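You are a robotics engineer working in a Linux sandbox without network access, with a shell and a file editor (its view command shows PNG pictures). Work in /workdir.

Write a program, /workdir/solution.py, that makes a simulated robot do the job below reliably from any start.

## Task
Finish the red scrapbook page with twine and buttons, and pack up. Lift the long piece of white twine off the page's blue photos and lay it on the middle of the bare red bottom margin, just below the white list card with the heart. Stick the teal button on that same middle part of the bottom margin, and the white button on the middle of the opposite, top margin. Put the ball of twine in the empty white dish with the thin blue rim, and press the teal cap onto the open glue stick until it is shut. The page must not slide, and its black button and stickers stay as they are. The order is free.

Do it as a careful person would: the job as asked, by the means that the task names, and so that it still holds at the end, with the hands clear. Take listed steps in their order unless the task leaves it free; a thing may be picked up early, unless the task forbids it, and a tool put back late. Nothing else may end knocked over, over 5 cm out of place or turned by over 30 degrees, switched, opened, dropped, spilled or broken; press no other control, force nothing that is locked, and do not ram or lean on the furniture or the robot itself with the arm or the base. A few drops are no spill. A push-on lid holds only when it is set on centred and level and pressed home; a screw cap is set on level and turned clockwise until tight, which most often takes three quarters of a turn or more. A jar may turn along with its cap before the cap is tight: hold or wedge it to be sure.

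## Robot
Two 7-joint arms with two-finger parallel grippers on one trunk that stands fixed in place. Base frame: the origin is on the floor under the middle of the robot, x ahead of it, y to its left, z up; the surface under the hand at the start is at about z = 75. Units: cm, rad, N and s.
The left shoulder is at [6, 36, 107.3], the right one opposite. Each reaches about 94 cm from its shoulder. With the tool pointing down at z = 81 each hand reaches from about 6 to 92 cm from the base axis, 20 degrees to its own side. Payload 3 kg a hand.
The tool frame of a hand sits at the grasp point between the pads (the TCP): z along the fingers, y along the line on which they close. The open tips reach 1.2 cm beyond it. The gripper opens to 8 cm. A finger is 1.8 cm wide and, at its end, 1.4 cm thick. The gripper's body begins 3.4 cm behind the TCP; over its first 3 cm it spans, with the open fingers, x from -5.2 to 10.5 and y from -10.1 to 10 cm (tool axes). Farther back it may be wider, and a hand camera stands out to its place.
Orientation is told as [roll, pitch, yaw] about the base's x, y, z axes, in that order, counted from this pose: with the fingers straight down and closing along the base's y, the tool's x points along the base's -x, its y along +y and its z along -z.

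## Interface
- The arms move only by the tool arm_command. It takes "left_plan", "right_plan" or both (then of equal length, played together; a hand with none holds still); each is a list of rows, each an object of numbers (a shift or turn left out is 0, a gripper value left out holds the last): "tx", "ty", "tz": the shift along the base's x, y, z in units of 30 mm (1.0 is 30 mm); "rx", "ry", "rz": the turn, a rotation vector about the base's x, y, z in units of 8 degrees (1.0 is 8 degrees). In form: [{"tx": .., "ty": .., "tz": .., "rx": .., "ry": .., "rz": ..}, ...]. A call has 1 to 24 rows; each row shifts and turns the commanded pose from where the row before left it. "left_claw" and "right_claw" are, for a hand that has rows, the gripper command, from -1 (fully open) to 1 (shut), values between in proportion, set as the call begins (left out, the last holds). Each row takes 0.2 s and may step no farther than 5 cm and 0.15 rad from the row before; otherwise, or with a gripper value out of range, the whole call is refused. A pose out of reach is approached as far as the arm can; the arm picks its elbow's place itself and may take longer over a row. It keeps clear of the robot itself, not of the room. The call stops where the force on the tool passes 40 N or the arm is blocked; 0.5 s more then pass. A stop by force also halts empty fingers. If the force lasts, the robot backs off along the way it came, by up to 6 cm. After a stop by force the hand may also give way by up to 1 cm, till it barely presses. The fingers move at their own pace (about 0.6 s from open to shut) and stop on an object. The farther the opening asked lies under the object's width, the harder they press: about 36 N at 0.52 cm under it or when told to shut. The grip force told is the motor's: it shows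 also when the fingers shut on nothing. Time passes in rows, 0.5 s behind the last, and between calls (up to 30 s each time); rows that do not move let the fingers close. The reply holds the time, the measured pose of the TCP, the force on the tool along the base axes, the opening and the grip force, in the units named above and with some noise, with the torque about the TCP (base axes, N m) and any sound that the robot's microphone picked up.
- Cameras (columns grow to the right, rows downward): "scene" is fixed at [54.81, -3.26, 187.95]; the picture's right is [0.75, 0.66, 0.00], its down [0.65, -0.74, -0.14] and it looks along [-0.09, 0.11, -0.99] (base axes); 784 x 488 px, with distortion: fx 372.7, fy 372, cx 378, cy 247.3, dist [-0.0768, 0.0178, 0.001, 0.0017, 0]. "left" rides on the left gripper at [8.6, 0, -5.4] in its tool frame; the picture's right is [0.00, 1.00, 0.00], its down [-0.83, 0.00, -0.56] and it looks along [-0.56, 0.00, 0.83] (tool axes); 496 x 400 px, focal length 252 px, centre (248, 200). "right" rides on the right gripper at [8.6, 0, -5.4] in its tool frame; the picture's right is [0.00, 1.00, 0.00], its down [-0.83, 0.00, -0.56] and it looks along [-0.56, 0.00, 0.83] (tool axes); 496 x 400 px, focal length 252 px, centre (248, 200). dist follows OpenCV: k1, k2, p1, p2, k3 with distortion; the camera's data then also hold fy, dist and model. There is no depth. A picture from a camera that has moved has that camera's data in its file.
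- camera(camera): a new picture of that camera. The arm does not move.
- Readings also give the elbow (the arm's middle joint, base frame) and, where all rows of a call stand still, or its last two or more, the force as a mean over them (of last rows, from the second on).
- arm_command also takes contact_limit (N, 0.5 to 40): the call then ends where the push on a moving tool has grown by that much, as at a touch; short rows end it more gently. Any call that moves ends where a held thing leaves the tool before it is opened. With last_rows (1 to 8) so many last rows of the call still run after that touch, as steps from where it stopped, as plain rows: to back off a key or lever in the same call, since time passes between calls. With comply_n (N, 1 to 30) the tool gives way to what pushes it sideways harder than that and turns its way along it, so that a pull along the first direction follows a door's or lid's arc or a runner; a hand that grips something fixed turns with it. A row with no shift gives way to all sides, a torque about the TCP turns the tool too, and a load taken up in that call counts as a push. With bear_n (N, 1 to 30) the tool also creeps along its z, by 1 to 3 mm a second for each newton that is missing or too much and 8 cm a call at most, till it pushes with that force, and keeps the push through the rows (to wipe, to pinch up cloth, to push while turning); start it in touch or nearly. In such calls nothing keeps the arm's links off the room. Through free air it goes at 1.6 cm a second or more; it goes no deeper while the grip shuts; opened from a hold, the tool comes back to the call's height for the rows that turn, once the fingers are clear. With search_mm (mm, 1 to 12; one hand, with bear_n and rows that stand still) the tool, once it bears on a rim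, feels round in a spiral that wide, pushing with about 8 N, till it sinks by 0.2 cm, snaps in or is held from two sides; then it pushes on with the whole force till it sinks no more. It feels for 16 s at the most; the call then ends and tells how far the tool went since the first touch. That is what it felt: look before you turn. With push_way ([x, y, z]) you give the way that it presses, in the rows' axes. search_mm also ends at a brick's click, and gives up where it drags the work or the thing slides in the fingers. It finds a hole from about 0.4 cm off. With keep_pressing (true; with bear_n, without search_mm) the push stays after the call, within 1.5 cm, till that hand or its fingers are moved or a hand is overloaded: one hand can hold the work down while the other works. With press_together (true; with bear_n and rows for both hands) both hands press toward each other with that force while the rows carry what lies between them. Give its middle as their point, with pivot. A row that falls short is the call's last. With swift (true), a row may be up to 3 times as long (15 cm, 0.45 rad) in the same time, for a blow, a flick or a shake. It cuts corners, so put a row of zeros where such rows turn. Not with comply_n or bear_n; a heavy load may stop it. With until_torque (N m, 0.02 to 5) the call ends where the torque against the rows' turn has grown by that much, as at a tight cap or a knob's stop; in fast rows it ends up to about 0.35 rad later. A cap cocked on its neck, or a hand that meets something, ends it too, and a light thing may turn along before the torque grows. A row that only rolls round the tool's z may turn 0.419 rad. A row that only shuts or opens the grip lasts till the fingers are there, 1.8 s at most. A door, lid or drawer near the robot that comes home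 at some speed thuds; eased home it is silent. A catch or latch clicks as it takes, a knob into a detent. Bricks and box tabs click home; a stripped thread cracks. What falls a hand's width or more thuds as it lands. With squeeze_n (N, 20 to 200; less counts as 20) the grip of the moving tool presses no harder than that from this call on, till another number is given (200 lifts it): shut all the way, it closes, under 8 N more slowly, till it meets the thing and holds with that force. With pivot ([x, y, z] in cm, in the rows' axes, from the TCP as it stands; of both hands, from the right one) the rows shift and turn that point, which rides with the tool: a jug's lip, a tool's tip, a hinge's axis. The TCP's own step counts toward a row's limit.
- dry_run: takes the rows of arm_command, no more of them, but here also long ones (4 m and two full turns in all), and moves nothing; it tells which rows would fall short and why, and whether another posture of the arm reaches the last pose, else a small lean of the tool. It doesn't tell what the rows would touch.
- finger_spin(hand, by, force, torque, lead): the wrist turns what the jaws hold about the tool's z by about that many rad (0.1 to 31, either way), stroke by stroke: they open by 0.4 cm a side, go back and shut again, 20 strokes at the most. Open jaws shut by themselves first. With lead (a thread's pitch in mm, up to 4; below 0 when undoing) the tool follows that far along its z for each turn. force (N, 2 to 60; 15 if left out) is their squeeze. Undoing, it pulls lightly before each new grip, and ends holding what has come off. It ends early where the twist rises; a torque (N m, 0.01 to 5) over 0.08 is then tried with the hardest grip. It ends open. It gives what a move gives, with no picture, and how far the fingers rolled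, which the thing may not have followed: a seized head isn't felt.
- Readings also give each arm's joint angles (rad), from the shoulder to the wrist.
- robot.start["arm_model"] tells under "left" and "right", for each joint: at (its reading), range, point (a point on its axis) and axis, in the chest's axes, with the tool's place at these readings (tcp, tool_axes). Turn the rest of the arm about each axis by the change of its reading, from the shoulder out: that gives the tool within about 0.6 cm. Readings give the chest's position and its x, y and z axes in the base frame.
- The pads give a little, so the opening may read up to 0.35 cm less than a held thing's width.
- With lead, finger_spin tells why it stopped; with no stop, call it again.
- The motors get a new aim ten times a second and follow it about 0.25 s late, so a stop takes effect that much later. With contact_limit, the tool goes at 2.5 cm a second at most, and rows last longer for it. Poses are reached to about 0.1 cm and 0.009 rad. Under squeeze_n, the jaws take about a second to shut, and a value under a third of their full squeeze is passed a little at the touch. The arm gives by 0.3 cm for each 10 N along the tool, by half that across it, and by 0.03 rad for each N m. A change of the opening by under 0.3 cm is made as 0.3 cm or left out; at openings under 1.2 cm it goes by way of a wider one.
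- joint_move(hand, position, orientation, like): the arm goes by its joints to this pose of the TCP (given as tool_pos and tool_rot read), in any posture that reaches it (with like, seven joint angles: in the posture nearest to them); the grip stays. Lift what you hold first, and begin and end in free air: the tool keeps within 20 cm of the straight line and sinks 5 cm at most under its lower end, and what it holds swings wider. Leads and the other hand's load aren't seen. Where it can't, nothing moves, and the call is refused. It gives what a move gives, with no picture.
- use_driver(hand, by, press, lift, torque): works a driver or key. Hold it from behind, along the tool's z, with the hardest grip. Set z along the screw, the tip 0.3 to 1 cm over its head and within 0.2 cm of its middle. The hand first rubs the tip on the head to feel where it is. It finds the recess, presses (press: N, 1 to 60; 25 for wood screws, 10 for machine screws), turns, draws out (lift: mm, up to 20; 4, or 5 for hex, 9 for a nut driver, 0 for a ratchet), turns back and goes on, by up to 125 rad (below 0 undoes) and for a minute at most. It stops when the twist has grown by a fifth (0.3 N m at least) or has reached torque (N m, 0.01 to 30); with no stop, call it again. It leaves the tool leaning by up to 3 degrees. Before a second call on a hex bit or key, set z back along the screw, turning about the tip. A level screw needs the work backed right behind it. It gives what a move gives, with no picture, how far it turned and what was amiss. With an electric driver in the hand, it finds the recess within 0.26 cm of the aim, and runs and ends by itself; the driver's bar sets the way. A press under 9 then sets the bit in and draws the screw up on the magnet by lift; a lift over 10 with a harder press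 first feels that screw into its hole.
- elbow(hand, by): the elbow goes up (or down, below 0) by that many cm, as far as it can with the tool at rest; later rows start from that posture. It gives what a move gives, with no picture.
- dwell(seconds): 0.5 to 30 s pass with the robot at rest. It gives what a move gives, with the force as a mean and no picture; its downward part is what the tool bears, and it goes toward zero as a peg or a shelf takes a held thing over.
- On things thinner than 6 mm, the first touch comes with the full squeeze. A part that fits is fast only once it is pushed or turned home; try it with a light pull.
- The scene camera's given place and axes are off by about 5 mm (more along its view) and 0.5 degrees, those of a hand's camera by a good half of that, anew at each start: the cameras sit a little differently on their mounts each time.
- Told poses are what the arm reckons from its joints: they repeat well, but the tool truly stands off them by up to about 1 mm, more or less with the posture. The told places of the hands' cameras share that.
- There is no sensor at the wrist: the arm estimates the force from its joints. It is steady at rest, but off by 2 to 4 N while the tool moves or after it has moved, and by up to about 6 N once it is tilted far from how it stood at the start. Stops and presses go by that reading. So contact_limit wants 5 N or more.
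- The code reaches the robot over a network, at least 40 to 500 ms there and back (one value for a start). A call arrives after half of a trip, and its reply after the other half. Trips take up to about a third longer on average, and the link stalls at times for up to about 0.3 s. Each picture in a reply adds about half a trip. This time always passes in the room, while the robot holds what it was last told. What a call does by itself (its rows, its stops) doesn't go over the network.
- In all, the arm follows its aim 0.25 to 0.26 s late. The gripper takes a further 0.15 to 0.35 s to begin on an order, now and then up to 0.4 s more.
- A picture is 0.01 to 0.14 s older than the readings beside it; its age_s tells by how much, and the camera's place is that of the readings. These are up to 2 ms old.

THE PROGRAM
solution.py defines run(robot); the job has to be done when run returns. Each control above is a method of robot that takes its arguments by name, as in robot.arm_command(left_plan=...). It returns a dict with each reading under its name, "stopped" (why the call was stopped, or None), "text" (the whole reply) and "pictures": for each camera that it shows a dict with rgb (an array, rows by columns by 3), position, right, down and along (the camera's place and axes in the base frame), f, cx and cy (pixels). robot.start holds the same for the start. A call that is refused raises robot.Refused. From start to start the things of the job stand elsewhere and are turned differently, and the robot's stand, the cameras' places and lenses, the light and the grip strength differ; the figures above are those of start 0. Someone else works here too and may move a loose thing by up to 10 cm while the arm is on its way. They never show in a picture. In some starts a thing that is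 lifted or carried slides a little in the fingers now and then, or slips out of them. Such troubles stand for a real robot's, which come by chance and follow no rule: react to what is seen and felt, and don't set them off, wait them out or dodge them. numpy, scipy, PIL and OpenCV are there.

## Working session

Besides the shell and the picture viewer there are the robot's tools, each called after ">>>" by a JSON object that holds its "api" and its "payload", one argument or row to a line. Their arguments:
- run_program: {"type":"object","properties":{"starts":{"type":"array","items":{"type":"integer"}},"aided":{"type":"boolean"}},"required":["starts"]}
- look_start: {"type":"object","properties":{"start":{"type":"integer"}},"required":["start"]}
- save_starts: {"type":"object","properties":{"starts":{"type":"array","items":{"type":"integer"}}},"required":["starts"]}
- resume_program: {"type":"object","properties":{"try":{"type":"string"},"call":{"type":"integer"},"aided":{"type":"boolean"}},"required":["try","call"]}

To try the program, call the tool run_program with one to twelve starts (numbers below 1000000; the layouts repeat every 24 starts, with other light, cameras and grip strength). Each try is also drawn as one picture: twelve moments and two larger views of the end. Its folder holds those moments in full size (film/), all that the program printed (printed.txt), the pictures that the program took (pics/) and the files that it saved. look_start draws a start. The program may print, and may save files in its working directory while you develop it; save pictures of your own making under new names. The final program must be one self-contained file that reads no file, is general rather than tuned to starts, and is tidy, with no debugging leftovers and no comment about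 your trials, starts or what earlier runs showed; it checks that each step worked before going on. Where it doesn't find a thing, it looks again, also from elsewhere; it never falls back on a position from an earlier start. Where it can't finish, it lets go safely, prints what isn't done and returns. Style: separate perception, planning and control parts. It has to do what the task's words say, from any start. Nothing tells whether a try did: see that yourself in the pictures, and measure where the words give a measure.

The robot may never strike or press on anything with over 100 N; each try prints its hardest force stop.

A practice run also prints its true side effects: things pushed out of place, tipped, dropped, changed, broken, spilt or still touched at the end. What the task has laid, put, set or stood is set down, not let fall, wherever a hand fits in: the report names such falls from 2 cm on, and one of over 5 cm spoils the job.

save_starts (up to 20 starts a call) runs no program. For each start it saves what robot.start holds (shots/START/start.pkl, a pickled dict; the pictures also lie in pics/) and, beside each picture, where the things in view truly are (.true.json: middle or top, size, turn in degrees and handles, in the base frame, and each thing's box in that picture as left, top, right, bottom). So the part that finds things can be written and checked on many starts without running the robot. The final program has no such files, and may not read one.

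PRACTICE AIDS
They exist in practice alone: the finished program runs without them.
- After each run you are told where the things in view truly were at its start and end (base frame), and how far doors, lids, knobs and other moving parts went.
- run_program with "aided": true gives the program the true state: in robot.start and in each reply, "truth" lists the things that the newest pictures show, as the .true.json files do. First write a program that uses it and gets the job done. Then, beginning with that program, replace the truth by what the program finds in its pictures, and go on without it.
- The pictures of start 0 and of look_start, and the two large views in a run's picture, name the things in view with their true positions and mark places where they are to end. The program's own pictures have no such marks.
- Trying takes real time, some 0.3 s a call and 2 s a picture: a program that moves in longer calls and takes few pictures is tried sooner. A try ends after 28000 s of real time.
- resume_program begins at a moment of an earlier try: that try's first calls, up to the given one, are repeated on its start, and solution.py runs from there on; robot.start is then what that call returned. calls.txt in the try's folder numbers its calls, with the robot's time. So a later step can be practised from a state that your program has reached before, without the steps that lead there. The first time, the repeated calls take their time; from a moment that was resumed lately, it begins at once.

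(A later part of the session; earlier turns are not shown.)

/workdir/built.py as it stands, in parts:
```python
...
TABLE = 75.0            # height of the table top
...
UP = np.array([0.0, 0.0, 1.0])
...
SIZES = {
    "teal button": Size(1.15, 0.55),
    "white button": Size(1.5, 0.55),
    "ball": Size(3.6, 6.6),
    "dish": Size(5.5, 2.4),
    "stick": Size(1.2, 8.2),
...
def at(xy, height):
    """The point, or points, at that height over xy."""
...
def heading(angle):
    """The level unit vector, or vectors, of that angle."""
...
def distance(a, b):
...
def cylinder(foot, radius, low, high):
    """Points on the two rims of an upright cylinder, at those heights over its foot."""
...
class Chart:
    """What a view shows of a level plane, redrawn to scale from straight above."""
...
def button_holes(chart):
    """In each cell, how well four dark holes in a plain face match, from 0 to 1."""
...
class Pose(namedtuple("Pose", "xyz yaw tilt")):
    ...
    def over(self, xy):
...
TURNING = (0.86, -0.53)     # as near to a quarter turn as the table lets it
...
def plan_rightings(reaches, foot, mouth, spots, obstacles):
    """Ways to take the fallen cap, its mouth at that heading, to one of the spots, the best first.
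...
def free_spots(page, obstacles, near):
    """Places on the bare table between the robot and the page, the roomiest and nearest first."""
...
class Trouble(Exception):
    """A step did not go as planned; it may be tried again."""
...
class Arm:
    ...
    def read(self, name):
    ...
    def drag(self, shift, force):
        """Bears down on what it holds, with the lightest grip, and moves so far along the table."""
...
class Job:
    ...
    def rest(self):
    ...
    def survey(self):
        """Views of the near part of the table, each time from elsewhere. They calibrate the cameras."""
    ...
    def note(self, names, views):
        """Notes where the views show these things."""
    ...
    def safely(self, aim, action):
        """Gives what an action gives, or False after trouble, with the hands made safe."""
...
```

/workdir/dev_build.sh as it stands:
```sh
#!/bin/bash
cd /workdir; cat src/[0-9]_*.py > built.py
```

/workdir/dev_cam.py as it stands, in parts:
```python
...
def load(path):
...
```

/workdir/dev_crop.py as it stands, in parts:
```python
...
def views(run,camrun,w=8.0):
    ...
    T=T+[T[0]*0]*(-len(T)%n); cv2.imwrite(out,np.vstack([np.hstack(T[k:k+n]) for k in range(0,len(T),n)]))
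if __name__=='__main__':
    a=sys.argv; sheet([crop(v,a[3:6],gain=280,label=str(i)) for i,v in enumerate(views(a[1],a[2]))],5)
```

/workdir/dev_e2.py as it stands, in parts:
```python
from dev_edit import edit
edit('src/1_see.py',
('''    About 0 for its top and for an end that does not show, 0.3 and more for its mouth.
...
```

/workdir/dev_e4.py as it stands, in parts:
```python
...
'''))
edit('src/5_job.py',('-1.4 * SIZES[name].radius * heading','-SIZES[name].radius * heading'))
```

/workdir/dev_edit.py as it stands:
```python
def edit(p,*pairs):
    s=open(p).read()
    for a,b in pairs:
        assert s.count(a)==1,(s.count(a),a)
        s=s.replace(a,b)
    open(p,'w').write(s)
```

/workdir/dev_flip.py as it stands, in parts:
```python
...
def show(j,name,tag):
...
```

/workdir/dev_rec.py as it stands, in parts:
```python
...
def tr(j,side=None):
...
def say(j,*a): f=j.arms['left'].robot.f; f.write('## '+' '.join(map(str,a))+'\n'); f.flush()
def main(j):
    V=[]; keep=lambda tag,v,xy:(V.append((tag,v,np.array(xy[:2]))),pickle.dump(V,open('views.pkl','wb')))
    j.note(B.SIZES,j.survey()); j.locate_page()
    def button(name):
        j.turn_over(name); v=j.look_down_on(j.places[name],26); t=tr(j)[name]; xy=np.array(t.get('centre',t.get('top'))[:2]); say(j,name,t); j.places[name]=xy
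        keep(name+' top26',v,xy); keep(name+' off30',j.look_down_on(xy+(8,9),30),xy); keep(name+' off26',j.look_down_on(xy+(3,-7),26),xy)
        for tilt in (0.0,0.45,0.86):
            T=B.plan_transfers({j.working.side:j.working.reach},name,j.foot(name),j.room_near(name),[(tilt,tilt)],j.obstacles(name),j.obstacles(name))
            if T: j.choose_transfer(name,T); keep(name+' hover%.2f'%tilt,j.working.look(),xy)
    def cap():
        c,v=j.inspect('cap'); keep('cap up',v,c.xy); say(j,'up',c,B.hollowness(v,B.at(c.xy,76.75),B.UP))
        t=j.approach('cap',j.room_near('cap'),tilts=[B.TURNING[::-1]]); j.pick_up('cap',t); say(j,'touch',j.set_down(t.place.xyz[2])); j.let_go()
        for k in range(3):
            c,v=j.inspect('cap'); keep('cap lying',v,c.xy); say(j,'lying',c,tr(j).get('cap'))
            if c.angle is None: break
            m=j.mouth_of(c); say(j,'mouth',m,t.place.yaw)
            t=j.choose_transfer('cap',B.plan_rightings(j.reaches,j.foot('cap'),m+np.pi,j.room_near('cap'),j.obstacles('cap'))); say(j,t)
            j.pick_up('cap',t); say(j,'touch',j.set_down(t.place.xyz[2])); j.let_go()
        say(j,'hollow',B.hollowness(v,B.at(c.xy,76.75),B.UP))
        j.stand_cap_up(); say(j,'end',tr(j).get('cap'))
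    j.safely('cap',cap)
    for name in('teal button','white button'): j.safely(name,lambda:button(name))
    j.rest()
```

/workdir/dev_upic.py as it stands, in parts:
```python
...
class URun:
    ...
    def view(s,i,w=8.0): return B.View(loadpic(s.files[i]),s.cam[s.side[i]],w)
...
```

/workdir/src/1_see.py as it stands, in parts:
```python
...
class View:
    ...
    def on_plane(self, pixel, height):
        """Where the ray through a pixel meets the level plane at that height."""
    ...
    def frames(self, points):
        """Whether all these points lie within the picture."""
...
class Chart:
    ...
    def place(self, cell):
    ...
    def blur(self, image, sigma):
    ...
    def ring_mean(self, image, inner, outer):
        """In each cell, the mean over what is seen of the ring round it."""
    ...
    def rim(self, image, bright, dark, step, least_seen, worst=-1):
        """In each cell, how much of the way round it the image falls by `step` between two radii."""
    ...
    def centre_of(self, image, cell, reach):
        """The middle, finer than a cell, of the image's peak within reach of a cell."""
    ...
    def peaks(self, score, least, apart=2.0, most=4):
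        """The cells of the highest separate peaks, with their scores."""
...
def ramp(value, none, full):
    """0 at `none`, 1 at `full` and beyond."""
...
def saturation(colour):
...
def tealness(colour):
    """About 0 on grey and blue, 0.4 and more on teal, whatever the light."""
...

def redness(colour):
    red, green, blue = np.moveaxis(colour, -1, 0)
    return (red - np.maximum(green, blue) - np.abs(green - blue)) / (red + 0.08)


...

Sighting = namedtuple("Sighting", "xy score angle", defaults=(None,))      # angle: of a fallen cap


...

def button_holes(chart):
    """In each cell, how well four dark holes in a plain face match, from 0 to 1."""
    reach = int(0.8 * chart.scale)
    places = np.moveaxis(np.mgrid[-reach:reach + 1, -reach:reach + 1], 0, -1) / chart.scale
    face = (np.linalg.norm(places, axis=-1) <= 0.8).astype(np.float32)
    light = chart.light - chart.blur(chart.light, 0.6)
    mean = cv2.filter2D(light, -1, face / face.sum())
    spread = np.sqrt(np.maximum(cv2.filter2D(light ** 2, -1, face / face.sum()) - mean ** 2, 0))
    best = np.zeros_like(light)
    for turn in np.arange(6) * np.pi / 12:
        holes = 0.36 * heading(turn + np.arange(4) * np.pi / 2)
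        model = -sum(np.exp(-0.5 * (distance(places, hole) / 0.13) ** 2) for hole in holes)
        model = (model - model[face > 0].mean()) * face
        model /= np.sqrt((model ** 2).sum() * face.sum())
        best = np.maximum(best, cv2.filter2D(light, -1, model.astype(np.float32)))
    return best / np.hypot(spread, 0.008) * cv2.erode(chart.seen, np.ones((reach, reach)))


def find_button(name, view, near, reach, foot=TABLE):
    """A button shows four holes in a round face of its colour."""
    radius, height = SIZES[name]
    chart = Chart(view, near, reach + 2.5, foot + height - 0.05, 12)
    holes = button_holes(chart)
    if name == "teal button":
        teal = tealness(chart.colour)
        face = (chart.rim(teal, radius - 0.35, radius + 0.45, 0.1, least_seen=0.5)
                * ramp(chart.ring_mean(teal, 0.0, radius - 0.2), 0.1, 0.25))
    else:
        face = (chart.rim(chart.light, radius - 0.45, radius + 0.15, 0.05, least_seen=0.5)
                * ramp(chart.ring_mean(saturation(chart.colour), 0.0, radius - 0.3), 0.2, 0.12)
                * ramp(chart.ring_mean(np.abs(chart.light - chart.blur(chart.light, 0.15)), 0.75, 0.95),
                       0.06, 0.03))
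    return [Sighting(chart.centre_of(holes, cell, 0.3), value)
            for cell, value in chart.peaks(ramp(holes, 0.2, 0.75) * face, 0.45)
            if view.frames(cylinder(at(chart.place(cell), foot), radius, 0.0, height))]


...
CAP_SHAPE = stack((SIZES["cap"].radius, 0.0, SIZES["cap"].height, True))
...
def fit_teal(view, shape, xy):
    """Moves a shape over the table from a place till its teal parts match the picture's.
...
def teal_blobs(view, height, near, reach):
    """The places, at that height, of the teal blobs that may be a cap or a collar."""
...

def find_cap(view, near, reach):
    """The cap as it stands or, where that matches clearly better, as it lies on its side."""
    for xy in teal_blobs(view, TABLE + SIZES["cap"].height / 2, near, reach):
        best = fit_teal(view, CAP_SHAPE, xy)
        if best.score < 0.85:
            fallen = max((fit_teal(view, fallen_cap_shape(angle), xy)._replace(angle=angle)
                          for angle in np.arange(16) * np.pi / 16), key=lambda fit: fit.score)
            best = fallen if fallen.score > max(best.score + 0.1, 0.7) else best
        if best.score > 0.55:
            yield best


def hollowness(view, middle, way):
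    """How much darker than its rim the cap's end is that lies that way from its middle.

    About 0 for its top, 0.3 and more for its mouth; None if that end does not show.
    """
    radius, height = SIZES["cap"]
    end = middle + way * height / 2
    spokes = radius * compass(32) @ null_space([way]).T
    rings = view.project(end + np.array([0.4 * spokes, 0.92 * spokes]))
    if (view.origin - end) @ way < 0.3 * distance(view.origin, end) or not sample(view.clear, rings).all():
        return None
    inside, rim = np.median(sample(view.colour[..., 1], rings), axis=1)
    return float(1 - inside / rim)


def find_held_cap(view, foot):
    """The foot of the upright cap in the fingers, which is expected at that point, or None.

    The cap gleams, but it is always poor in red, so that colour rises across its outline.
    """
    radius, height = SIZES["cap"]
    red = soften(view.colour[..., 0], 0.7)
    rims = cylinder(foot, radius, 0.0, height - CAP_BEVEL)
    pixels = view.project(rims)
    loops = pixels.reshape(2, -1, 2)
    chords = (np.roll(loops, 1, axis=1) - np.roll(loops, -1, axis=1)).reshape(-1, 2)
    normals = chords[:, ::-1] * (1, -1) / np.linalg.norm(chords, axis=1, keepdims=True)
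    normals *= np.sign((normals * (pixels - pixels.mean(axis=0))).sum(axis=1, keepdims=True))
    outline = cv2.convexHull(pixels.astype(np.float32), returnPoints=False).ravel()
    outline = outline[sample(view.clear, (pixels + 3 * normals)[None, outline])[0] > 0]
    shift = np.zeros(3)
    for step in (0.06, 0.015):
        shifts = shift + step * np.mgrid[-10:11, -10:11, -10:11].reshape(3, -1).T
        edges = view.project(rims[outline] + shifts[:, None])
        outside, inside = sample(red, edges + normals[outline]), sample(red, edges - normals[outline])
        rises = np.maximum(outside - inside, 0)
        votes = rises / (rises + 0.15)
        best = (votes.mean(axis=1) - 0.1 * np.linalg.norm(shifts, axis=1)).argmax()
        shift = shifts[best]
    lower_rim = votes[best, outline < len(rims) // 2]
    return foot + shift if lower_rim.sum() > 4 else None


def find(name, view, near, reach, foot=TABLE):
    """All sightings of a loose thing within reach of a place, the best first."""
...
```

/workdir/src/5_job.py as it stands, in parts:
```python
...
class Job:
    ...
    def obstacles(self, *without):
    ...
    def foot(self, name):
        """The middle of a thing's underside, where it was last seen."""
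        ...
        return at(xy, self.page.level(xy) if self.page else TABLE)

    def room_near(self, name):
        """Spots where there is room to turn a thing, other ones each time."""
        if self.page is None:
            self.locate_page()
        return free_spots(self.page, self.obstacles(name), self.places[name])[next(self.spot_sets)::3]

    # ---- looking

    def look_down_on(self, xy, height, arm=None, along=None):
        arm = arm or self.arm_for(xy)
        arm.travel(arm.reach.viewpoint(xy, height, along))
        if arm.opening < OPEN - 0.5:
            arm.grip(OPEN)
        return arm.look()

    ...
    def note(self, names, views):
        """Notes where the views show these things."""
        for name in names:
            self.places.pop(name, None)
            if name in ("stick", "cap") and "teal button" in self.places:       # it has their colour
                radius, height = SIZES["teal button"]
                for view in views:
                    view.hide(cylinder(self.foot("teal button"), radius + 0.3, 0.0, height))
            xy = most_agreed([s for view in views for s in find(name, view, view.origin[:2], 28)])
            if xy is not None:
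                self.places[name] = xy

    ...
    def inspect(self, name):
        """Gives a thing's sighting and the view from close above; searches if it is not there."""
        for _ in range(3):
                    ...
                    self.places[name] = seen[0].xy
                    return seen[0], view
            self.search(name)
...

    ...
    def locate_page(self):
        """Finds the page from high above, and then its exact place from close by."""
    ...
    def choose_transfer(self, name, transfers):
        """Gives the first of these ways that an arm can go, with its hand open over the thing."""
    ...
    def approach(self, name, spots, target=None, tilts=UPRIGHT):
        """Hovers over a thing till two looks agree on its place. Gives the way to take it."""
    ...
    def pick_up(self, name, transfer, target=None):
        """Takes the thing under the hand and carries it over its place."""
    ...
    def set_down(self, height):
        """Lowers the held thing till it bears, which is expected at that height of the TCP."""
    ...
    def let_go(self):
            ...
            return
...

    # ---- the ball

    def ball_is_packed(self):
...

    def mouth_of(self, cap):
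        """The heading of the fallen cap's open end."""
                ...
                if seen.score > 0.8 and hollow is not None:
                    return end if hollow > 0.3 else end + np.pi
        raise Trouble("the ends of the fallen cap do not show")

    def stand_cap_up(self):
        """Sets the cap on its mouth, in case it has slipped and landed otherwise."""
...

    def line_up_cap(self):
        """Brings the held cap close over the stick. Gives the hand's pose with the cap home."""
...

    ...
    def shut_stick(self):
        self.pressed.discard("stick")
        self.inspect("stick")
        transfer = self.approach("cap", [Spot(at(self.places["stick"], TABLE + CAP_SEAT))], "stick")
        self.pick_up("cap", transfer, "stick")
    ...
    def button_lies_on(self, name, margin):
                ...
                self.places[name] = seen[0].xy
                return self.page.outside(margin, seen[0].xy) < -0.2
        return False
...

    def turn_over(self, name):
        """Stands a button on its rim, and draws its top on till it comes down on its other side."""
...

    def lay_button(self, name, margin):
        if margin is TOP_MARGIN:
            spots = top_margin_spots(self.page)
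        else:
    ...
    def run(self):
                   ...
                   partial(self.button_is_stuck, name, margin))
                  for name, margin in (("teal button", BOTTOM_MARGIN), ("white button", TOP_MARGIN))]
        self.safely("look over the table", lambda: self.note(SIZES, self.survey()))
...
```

View /workdir/view/a.png

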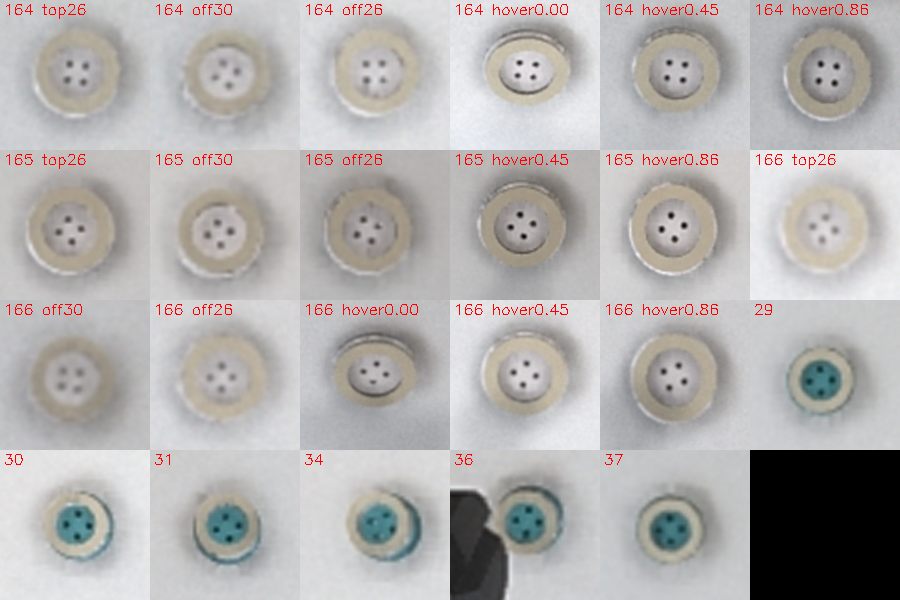

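```bash
cd /workdir && cat > dev_e5.py <<'E'
from dev_edit import edit
edit('src/1_see.py',
('''Sighting = namedtuple("Sighting", "xy score angle", defaults=(None,))      # angle: of a fallen cap
''','''# The cap or a button may be seen upturned, and the cap also on its side, along an angle.
Sighting = namedtuple("Sighting", "xy score upturned angle", defaults=(False, None))
'''),
('''def redness(colour):''','''def tanness(colour):
    """0 on grey and teal, about 0.2 on tan."""
    red, green, blue = np.moveaxis(colour, -1, 0)
    return np.maximum(np.minimum(red, green) - blue, 0) / (green + 0.08)


def redness(colour):'''),
('''    """A button shows four holes in a round face of its colour."""''',
 '''    """A button shows four holes in a round face of its colour; upturned, in a ring of tan adhesive."""'''),
('''    if name == "teal button":
        teal = tealness(chart.colour)
''','''    back = chart.rim(tanness(chart.colour), 0.76 * radius, 0.35 * radius, 0.08, least_seen=0.5)
    if name == "teal button":
        teal = tealness(chart.colour)
        back *= ramp(chart.ring_mean(teal, 0.0, 0.45 * radius), 0.1, 0.25)
'''),
('''    else:
        face = (chart.rim(chart.light''','''    else:
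        back *= ramp(chart.ring_mean(saturation(chart.colour), 0.0, 0.45 * radius), 0.2, 0.12)
        face = (chart.rim(chart.light'''),
('''    return [Sighting(chart.centre_of(holes, cell, 0.3), value)
            for cell, value in chart.peaks(ramp(holes, 0.2, 0.75) * face, 0.45)
''','''    score = np.maximum(ramp(holes, 0.2, 0.75) * face, ramp(holes, 0.2, 0.5) * ramp(back, 0.5, 1.0))
    return [Sighting(chart.centre_of(holes, cell, 0.3), value, upturned=back[cell] > 0.6)
            for cell, value in chart.peaks(score, 0.45)
'''),
('''def find_cap(view, near, reach):
    """The cap as it stands or, where that matches clearly better, as it lies on its side."""
    for xy in teal_blobs(view, TABLE + SIZES["cap"].height / 2, near, reach):
        best = fit_teal(view, CAP_SHAPE, xy)
''','''def find_cap(view, near, reach):
    """The cap as it stands or, where that matches clearly better, as it lies on its side."""
    middle = TABLE + SIZES["cap"].height / 2
    for xy in teal_blobs(view, middle, near, reach):
        best = fit_teal(view, CAP_SHAPE, xy)
        best = best._replace(upturned=(hollowness(view, at(best.xy, middle), UP) or 0.0) > HOLLOW)
'''),
('''    About 0 for its top, 0.3 and more for its mouth; None if that end does not show.
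''','''    About 0 for its top, over HOLLOW for its mouth; None if that end does not show.
'''),
('''def find_cap(''','''HOLLOW = 0.25


def find_cap('''))
s=open('src/1_see.py').read()
a=s.index('def hollowness'); b=s.index('def find_held_cap'); h=s[a:b]; s=s[:a]+s[b:]
s=s.replace('HOLLOW = 0.25\n\n\n','HOLLOW = 0.25\n\n\n'+h); open('src/1_see.py','w').write(s)
s=open('src/5_job.py').read()
def cut(s,a,b): i=s.index(a); k=s.index(b,i); return s[:i]+s[k:],s[i:k]
s,mouth=cut(s,'    def mouth_of','    def stand_cap_up'); s,_=cut(s,'    def stand_cap_up','    def line_up_cap'); s,_=cut(s,'    def turn_over','    def lay_button')
s=s.replace('    # ---- the ball\n','''    # ---- things that have slipped and landed wrong way up

    def room_near(self, name):
        """Spots where there is room to turn a thing, other ones each time."""
        if self.page is None:
            self.locate_page()
        return free_spots(self.page, self.obstacles(name), self.places[name])[next(self.spot_sets)::3]

'''+mouth.replace('hollow > 0.3','hollow > HOLLOW')+'''    def turn(self, name, seen):
        """Turns the cap by a quarter. Turns a button on to its rim, and drags it till it tips over."""
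        spots = self.room_near(name)
        if seen.angle is None:
            transfer = self.approach(name, spots, tilts=[TURNING[::-1] if name == "cap" else TURNING])
        else:
            transfer = self.choose_transfer(name, plan_rightings(
                self.reaches, self.foot(name), self.mouth_of(seen), spots, self.obstacles(name)))
        self.pick_up(name, transfer)
        self.set_down(transfer.place.xyz[2])
        if name.endswith("button"):
            self.working.drag(-SIZES[name].radius * heading(transfer.place.yaw), 15.0)
        self.let_go()

    def set_right(self, name):
        """Makes sure that the cap or a button is right way up."""
        for _ in range(self.TRIES):
            seen = self.inspect(name)
            if seen.angle is None and not seen.upturned:
                return
            self.turn(name, seen)
        raise Trouble(f"the {name} does not come right way up")

    # ---- the ball
''')
s,_=cut(s,'    def room_near','    # ---- looking'); open('src/5_job.py','w').write(s)
edit('src/5_job.py',
('''"""Gives a thing's sighting and the view from close above; searches if it is not there."""''','''"""Gives a thing's sighting from close above, and searches for it if it is not there."""'''),
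('return seen[0], view','return seen[0]'),
('''        self.inspect("stick")
''','''        self.set_right("cap")
        self.inspect("stick")
'''),
('''    def lay_button(self, name, margin):
''','''    def lay_button(self, name, margin):
        self.set_right(name)
'''),
('''seen[0].xy) < -0.2''','''seen[0].xy) < -0.2 and not seen[0].upturned'''))
E
python dev_e5.py && ./dev_build.sh; cat > dev_t4.py <<'E'
from dev_crop import *
from dev_upic import URun
f=lambda S,p:' '.join('%.2f%s d%.2f'%(s.score,'U' if s.upturned else 'f',B.distance(s.xy,p[:2])) for s in S) or '-'
for s in (164,165,166):
    print(s,[f(B.find('white button',v,xy,4),xy)+'/'+f(B.find('teal button',v,xy,4),xy) for tag,v,xy in pickle.load(open(f'runs/044_start{s}/views.pkl','rb')) if tag.startswith('white')])
r=URun('040_165'); p=np.array([36.8,4.6,75.5]); n=0; o=[]
for i in range(len(r.files)):
    if r.calls[i]>118 and len(o)<14:
        v=r.view(i)
        if v.frames(B.cylinder(p,2,0,0)): o.append(f(B.find('teal button',v,p[:2],4),p)+'/'+f(B.find('white button',v,p[:2],4),p))
print(o)
E
python dev_t4.py; cat > dev_t5.py <<'E'
from dev_upic import *
from multiprocessing import Pool
import cv2; cv2.setNumThreads(1)
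def one(d):
    r=URun(d); o=[]; n=0
    for i in range(len(r.files)):
        v=r.view(i); c=v.on_plane(v.centre,75)
        for name in('teal button','white button','cap'):
            for s in B.find(name,v,c,26):
                n+=1
                if s.upturned or s.angle is not None: o.append('%d %s %s %.2f %s h%.0f'%(i,name[0],np.round(s.xy).astype(int),s.score,'U' if s.upturned else 'L',v.origin[2]-75))
    return d,n,o
if __name__=='__main__':
    for d,n,o in Pool(8).imap(one,['040_%d'%s for s in range(164,176) if s not in(165,168)]+['027_%d'%s for s in range(140,152)]): print(d,n,len(o),o[:7])
E
time python dev_t5.py
```

```text
164 ['0.82U d0.09/-', '0.87U d0.06/-', '0.77U d0.13/-', '0.89U d0.24/-', '0.73U d0.16/-', '0.62U d0.11/-']
165 ['0.92U d0.24/-', '0.99U d0.34/-', '0.65U d0.32/-', '0.94U d0.12/-', '0.85U d0.10/-']
166 ['0.98U d0.11/-', '0.85U d0.21/-', '0.92U d0.14/-', '0.83U d0.12/-', '0.66U d0.06/-', '0.52U d0.05/-']
['0.80U d0.24/-', '0.82U d0.06/-', '0.80U d0.10/-', '0.73U d0.14/-', '0.73U d0.14/-', '0.67U d0.26/-', '-/-', '0.54U d0.33/-', '0.60U d0.31/-', '0.67U d0.16/-', '0.76U d0.07/-', '0.56U d0.33/-', '0.63U d0.15/-', '0.50U d0.37/-']
Still running in the background as job /tmp/bash_jobs.1000/e4f274d8ad7a (pid 12606).
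```

```bash
tail -n 23 /tmp/bash_jobs.1000/e4f274d8ad7a/stdout | cut -c1-260; cat /tmp/bash_jobs.1000/e4f274d8ad7a/stderr; nproc
```

```text
['0.80U d0.24/-', '0.82U d0.06/-', '0.80U d0.10/-', '0.73U d0.14/-', '0.73U d0.14/-', '0.67U d0.26/-', '-/-', '0.54U d0.33/-', '0.60U d0.31/-', '0.67U d0.16/-', '0.76U d0.07/-', '0.56U d0.33/-', '0.63U d0.15/-', '0.50U d0.37/-']
040_164 41 1 ['20 c [ 29 -29] 0.72 L h25']
040_166 40 2 ['21 c [ 26 -24] 0.72 L h24', '38 c [ 26 -24] 0.72 L h24']
040_167 58 1 ['29 c [ 41 -19] 0.83 L h26']
040_169 47 2 ['20 c [ 36 -38] 0.71 L h24', '37 c [ 36 -38] 0.71 L h24']
040_170 60 2 ['20 c [ 29 -20] 0.73 L h24', '43 c [ 29 -20] 0.73 L h24']
040_171 51 2 ['20 c [ 43 -18] 0.72 L h24', '37 c [ 43 -18] 0.72 L h24']
040_172 56 2 ['20 c [ 31 -23] 0.71 L h24', '37 c [ 31 -23] 0.72 L h24']
040_173 36 0 []
040_174 59 2 ['21 c [ 33 -20] 0.73 L h24', '46 c [ 33 -20] 0.73 L h24']
040_175 58 2 ['20 c [ 43 -18] 0.72 L h24', '49 c [ 43 -18] 0.72 L h24']
027_140 49 1 ['43 c [ 29 -29] 0.72 L h23']
027_141 40 3 ['22 c [ 31 -24] 0.71 L h21', '24 c [ 27 -28] 0.73 L h24', '41 c [ 27 -28] 0.72 L h24']
027_142 31 1 ['37 c [ 26 -25] 0.70 L h23']
027_143 45 1 ['21 c [ 36 -21] 0.72 L h24']
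027_144 41 2 ['20 c [ 36 -20] 0.72 L h24', '37 c [ 36 -20] 0.72 L h24']
027_145 40 2 ['20 c [ 36 -37] 0.71 L h25', '41 c [ 36 -37] 0.71 L h25']
027_146 40 2 ['20 c [ 29 -20] 0.73 L h24', '37 c [ 29 -20] 0.73 L h24']
027_147 79 2 ['23 c [ 43 -18] 0.72 L h24', '40 c [ 43 -18] 0.72 L h24']
027_148 57 0 []
027_149 46 2 ['20 c [ 32 -20] 0.71 L h24', '37 c [ 32 -20] 0.72 L h24']
027_150 43 2 ['20 c [ 34 -20] 0.72 L h25', '37 c [ 34 -20] 0.72 L h24']
027_151 40 4 ['16 c [54 -5] 0.71 L h13', '17 c [54 -4] 0.72 L h13', '20 c [ 43 -18] 0.72 L h24', '37 c [ 43 -19] 0.73 L h24']

real	14m14.489s
user	27m10.621s
sys	0m23.538s
2
```

```bash
cd /workdir && cat > dev_t6.py <<'E'
from dev_crop import *
from dev_upic import URun
def comp(name,v,xy):
    r,h=B.SIZES[name]; c=B.Chart(v,xy,3,75+h-0.05,12); H=B.button_holes(c); back=c.rim(B.tanness(c.colour),0.76*r,0.35*r,0.08,least_seen=0.5)
    m=B.distance(c.places,xy)<0.6; k=np.unravel_index((H*m).argmax(),H.shape)
    return 'h%.2f b%.2f bmax%.2f t%.2f'%(H[k],back[k],back[m].max(),c.ring_mean(B.tanness(c.colour),.7*r,.82*r)[k])
for s in (164,165,166):
    print(s,[comp('white button',v,xy) for tag,v,xy in pickle.load(open(f'runs/044_start{s}/views.pkl','rb')) if tag.startswith('white')])
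r=URun('040_165'); p=np.array([36.8,4.6,75.5]); o=[]
for i in range(len(r.files)):
    if r.calls[i]>118 and len(o)<9:
        v=r.view(i)
        if v.frames(B.cylinder(p,2,0,0)): o.append(comp('teal button',v,p[:2]))
print(o)
import glob
for d in ('042','043'):
    if glob.glob(f'runs/{d}_start165'): print(d,[comp('teal button',v,p[:2]) for v in views(d+'_165','040_165',4.0)[:1]])
E
python dev_t6.py
```

```text
164 ['h0.45 b0.99 bmax0.99 t0.08', 'h0.71 b0.85 bmax0.94 t0.07', 'h0.44 b0.99 bmax0.99 t0.08', 'h0.48 b0.97 bmax1.00 t0.08', 'h0.43 b-0.02 bmax1.00 t0.03', 'h0.44 b-0.15 bmax1.00 t0.02']
165 ['h0.48 b1.00 bmax1.00 t0.10', 'h0.77 b0.99 bmax1.00 t0.09', 'h0.40 b0.11 bmax1.00 t0.05', 'h0.48 b1.00 bmax1.00 t0.10', 'h0.46 b1.00 bmax1.00 t0.10']
166 ['h0.60 b0.99 bmax0.99 t0.08', 'h0.82 b0.86 bmax0.92 t0.07', 'h0.51 b0.95 bmax0.99 t0.08', 'h0.45 b0.99 bmax1.00 t0.09', 'h0.40 b1.00 bmax1.00 t0.09', 'h0.40 b-0.16 bmax1.00 t0.02']
['h0.74 b0.89 bmax0.90 t0.08', 'h0.79 b0.85 bmax0.91 t0.07', 'h0.78 b0.80 bmax0.90 t0.07', 'h0.66 b0.63 bmax0.86 t0.05', 'h0.74 b0.87 bmax0.87 t0.07', 'h0.75 b0.83 bmax0.83 t0.07', 'h0.87 b0.58 bmax0.72 t0.05', 'h0.71 b0.60 bmax0.77 t0.05', 'h0.56 b0.47 bmax0.82 t0.04']
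042 ['h0.56 b0.94 bmax1.00 t0.08']
043 ['h0.58 b0.98 bmax1.00 t0.09']
```

```bash
cd /workdir && cat > dev_e6.py <<'E'
from dev_edit import edit
edit('src/1_see.py',
('''    """0 on grey and teal, about 0.2 on tan."""''','''    """0 on grey and teal, about 0.1 on tan."""'''),
('''np.maximum(np.minimum(red, green) - blue, 0) / (green + 0.08)''','''np.maximum((red + green) / 2 - blue, 0) / (green + 0.08)'''),
('''0.76 * radius, 0.35 * radius, 0.08, least_seen=0.5)''','''0.76 * radius, 0.35 * radius, 0.07, least_seen=0.5)'''),
('''    score = np.maximum(ramp(holes, 0.2, 0.75) * face, ramp(holes, 0.2, 0.5) * ramp(back, 0.5, 1.0))
    return [Sighting(chart.centre_of(holes, cell, 0.3), value, upturned=back[cell] > 0.6)
            for cell, value in chart.peaks(score, 0.45)
''','''    face *= ramp(holes, 0.2, 0.75)
    back = 0.75 * ramp(chart.blur(back, 0.1), 0.3, 0.9) * ramp(cv2.dilate(holes, np.ones((5, 5))), 0.2, 0.35)
    upturned = cv2.dilate(back, np.ones((9, 9))) > 0.45
    return [Sighting(chart.centre_of(back, cell, 0.5), value, upturned=True) if upturned[cell]
            else Sighting(chart.centre_of(holes, cell, 0.3), value)
            for cell, value in chart.peaks(np.maximum(face, back), 0.45)
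'''),
('max(best.score + 0.1, 0.7)','max(best.score + 0.1, 0.78)'))
E
python dev_e6.py && ./dev_build.sh; python dev_t4.py; sed -i "s/Pool(8)/Pool(2)/; s/for name in('teal button','white button','cap')/for name in('teal button','white button')/; s/for i in range(len(r.files))/for i in list(range(12))+list(range(len(r.files)-14,len(r.files)-6))/; s/+\['027_%d'%s for s in range(140,152)\]//" dev_t5.py; time python dev_t5.py
```

```text
164 ['0.75U d0.14/-', '0.75U d0.14/-', '0.75U d0.14/-', '0.75U d0.18/-', '0.75U d0.15/-', '0.75U d0.12/-']
165 ['0.75U d0.19/-', '0.75U d0.25/-', '0.75U d0.25/-', '0.75U d0.09/-', '0.75U d0.07/-']
166 ['0.75U d0.07/-', '0.75U d0.13/-', '0.75U d0.08/-', '0.75U d0.05/-', '0.75U d0.01/-', '0.75U d0.04/-']
['0.70U d0.19/-', '0.72U d0.06/-', '0.69U d0.06/-', '0.70U d0.11/-', '0.65U d0.11/-', '0.68U d0.21/-', '0.50U d0.30/-', '0.58U d0.24/-', '0.66U d0.27/-', '0.67U d0.10/-', '0.70U d0.04/-', '0.60U d0.24/-', '0.64U d0.09/-', '0.59U d0.27/-']
040_164 19 0 []
040_166 22 6 ['2 w [57 -1] 0.46 U h30', '11 w [60 36] 0.53 U h18', '27 w [19  5] 0.51 U h15', '27 w [19 11] 0.46 U h15', '28 w [19 11] 0.50 U h15', '28 w [19  5] 0.46 U h15']
040_167 26 4 ['2 w [56 -1] 0.46 U h30', '5 w [56 -2] 0.49 U h30', '6 w [56 -2] 0.50 U h30', '33 w [79 17] 0.46 U h12']
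040_169 28 6 ['5 w [ 61 -17] 0.49 U h30', '6 w [ 61 -17] 0.50 U h30', '7 w [ 61 -17] 0.59 U h30', '8 w [ 61 -17] 0.49 U h30', '28 w [ 83 -25] 0.61 U h12', '29 w [ 83 -25] 0.59 U h12']
040_170 23 3 ['2 w [56 -2] 0.64 U h29', '5 w [56 -2] 0.50 U h30', '6 w [56 -2] 0.52 U h30']
040_171 26 3 ['2 w [56 -1] 0.47 U h30', '5 w [56 -2] 0.47 U h30', '6 w [56 -2] 0.48 U h30']
040_172 27 5 ['2 w [56 -2] 0.56 U h29', '5 w [56 -2] 0.46 U h30', '6 w [56 -2] 0.50 U h30', '28 w [ 78 -10] 0.55 U h12', '29 w [ 78 -10] 0.54 U h12']
040_173 19 3 ['2 w [56 -1] 0.48 U h30', '28 w [ 78 -10] 0.51 U h11', '29 w [ 78 -10] 0.51 U h11']
040_174 22 3 ['2 w [56 -1] 0.56 U h30', '37 w [ 78 -10] 0.48 U h12', '38 w [ 78 -10] 0.49 U h12']
040_175 16 1 ['5 w [56 -2] 0.48 U h30']
real	2m25.727s
user	4m42.224s
sys	0m3.589s
```

```bash
cd /workdir && cat > dev_e7.py <<'E'
from dev_edit import edit
edit('src/1_see.py',
('''    """0 on grey and teal, about 0.1 on tan."""''','''    """0 on grey, teal and red, about 0.1 on tan."""'''),
('''np.maximum((red + green) / 2 - blue, 0) / (green + 0.08)''','''np.maximum(np.minimum(red, green) - blue, 0) / (green + 0.08)'''),
('''0.35 * radius, 0.07, least_seen=0.5)''','''0.35 * radius, 0.05, least_seen=0.8)'''),
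('''    back = 0.75 * ramp(chart.blur(back, 0.1), 0.3, 0.9) * ramp(cv2.dilate(holes, np.ones((5, 5))), 0.2, 0.35)
''','''    back = 0.75 * ramp(chart.blur(back, 0.1), 0.5, 0.9) * ramp(cv2.dilate(holes, np.ones((5, 5))), 0.25, 0.4)
'''))
E
python dev_e7.py && ./dev_build.sh; python dev_t4.py; time python dev_t5.py
```

```text
164 ['0.75U d0.12/-', '0.75U d0.14/-', '0.75U d0.13/-', '0.75U d0.17/-', '0.75U d0.14/-', '0.68U d0.11/-']
165 ['0.75U d0.20/-', '0.75U d0.25/-', '0.74U d0.26/-', '0.75U d0.10/-', '0.75U d0.08/-']
166 ['0.75U d0.07/-', '0.75U d0.12/-', '0.75U d0.07/-', '0.75U d0.04/-', '0.74U d0.02/-', '0.53U d0.05/-']
['0.73U d0.19/-', '0.75U d0.06/-', '0.71U d0.06/-', '0.72U d0.11/-', '-/-', '0.73U d0.22/-', '0.54U d0.30/-', '0.63U d0.25/-', '0.69U d0.27/-', '0.70U d0.10/-', '0.73U d0.04/-', '0.64U d0.26/-', '0.68U d0.09/-', '0.63U d0.26/-']
040_164 19 0 []
040_166 16 0 []
040_167 22 0 []
040_169 22 0 []
040_170 20 0 []
040_171 23 0 []
040_172 24 0 []
040_173 16 0 []
040_174 19 0 []
040_175 15 0 []
real	2m24.657s
user	4m39.059s
sys	0m3.452s
```

```bash
cd /workdir && cat > dev_e8.py <<'E'
from dev_edit import edit
edit('src/1_see.py',
('''def button_holes(chart):
    """In each cell, how well four dark holes in a plain face match, from 0 to 1."""
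    reach = int(0.8 * chart.scale)
''','''def button_holes(chart, plain):
    """In each cell, how well four dark holes in a plain face of that radius match, from 0 to 1."""
    reach = int(plain * chart.scale)
'''),
('axis=-1) <= 0.8).astype','axis=-1) <= plain).astype'),
('holes = button_holes(chart)','holes = button_holes(chart, 0.8)'),
('''    back = 0.75 * ramp(chart.blur(back, 0.1), 0.5, 0.9) * ramp(cv2.dilate(holes, np.ones((5, 5))), 0.25, 0.4)
''','''    back = (0.75 * ramp(chart.blur(back, 0.1), 0.5, 0.9)
            * ramp(cv2.dilate(button_holes(chart, 0.6), np.ones((5, 5))), 0.3, 0.55))
'''))
E
python dev_e8.py && ./dev_build.sh; python dev_t4.py;  sed -i 's/B.button_holes(c)/B.button_holes(c,0.6)/; s/0.08,least/0.05,least/' dev_t6.py; python dev_t6.py | sed -E 's/ t0\.[0-9]+//g'; time python dev_t5.py | tr '\n' ' '
```

```text
164 ['0.75U d0.13/-', '0.75U d0.13/-', '0.75U d0.14/-', '0.75U d0.17/-', '0.75U d0.14/-', '0.75U d0.13/-']
165 ['0.75U d0.20/-', '0.75U d0.26/-', '0.75U d0.25/-', '0.75U d0.10/-', '0.75U d0.08/-']
166 ['0.75U d0.07/-', '0.75U d0.13/-', '0.75U d0.07/-', '0.75U d0.04/-', '0.75U d0.01/-', '0.75U d0.05/-']
['0.73U d0.19/-', '0.75U d0.06/-', '0.71U d0.06/-', '0.72U d0.11/-', '-/-', '0.73U d0.22/-', '0.54U d0.30/-', '0.63U d0.25/-', '0.69U d0.27/-', '0.70U d0.10/-', '0.73U d0.04/-', '0.64U d0.26/-', '0.68U d0.09/-', '0.63U d0.26/-']
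164 ['h0.66 b1.00 bmax1.00', 'h0.72 b1.00 bmax1.00', 'h0.66 b1.00 bmax1.00', 'h0.65 b1.00 bmax1.00', 'h0.65 b1.00 bmax1.00', 'h0.66 b1.00 bmax1.00']
165 ['h0.72 b1.00 bmax1.00', 'h0.76 b1.00 bmax1.00', 'h0.62 b1.00 bmax1.00', 'h0.68 b1.00 bmax1.00', 'h0.67 b1.00 bmax1.00']
166 ['h0.80 b1.00 bmax1.00', 'h0.84 b1.00 bmax1.00', 'h0.71 b1.00 bmax1.00', 'h0.70 b1.00 bmax1.00', 'h0.72 b1.00 bmax1.00', 'h0.69 b1.00 bmax1.00']
['h0.60 b1.00 bmax1.00', 'h0.71 b1.00 bmax1.00', 'h0.76 b1.00 bmax1.00', 'h0.63 b0.86 bmax1.00', 'h0.70 b0.94 bmax1.00', 'h0.64 b1.00 bmax1.00', 'h0.83 b0.86 bmax0.99', 'h0.75 b0.88 bmax0.99', 'h0.67 b0.84 bmax1.00']
042 ['h0.62 b1.00 bmax1.00']
043 ['h0.63 b1.00 bmax1.00']
040_164 19 0 [] 040_166 16 0 [] 040_167 22 0 [] 040_169 22 0 [] 040_170 20 0 [] 040_171 23 0 [] 040_172 24 0 [] 040_173 16 0 [] 040_174 19 0 [] 040_175 15 0 [] 
real	2m49.675s
user	5m30.805s
sys	0m3.645s
```

```bash
cd /workdir && python - <<'E'
s=open('dev_rec.py').read(); s=s[:s.index('def main')]+'''def main(j):
    j.note(B.SIZES,j.survey()); j.locate_page()
    def state(name):
        s=j.inspect(name); t=tr(j).get(name,{}); say(j,name,'seen',s.xy,round(s.score,2),bool(s.upturned),s.angle and round(np.degrees(s.angle)),'true',t.get('centre'),t.get('tilt'),t.get('yaw')); return s
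    def button(name):
        j.turn(name,state(name)); state(name); j.set_right(name); state(name)
    def cap():
        j.turn('cap',state('cap')); right=j.mouth_of; j.mouth_of=lambda c:right(c)+np.pi
        try:
            for k in range(3):
                s=state('cap')
                if s.angle is None: break
                j.turn('cap',s)
        finally: j.mouth_of=right
        j.set_right('cap'); state('cap')
    j.safely('cap',cap)
    for name in('teal button','white button'): j.safely(name,lambda:button(name))
    j.rest()
'''
open('dev_rec.py','w').write(s)
E
cat > solution.py <<'E'
import sys; sys.path.insert(0,'/workdir')
import dev_run, dev_rec
def run(robot): dev_run.run(robot,main=dev_rec.main)
E
```

```text
(no output)
```

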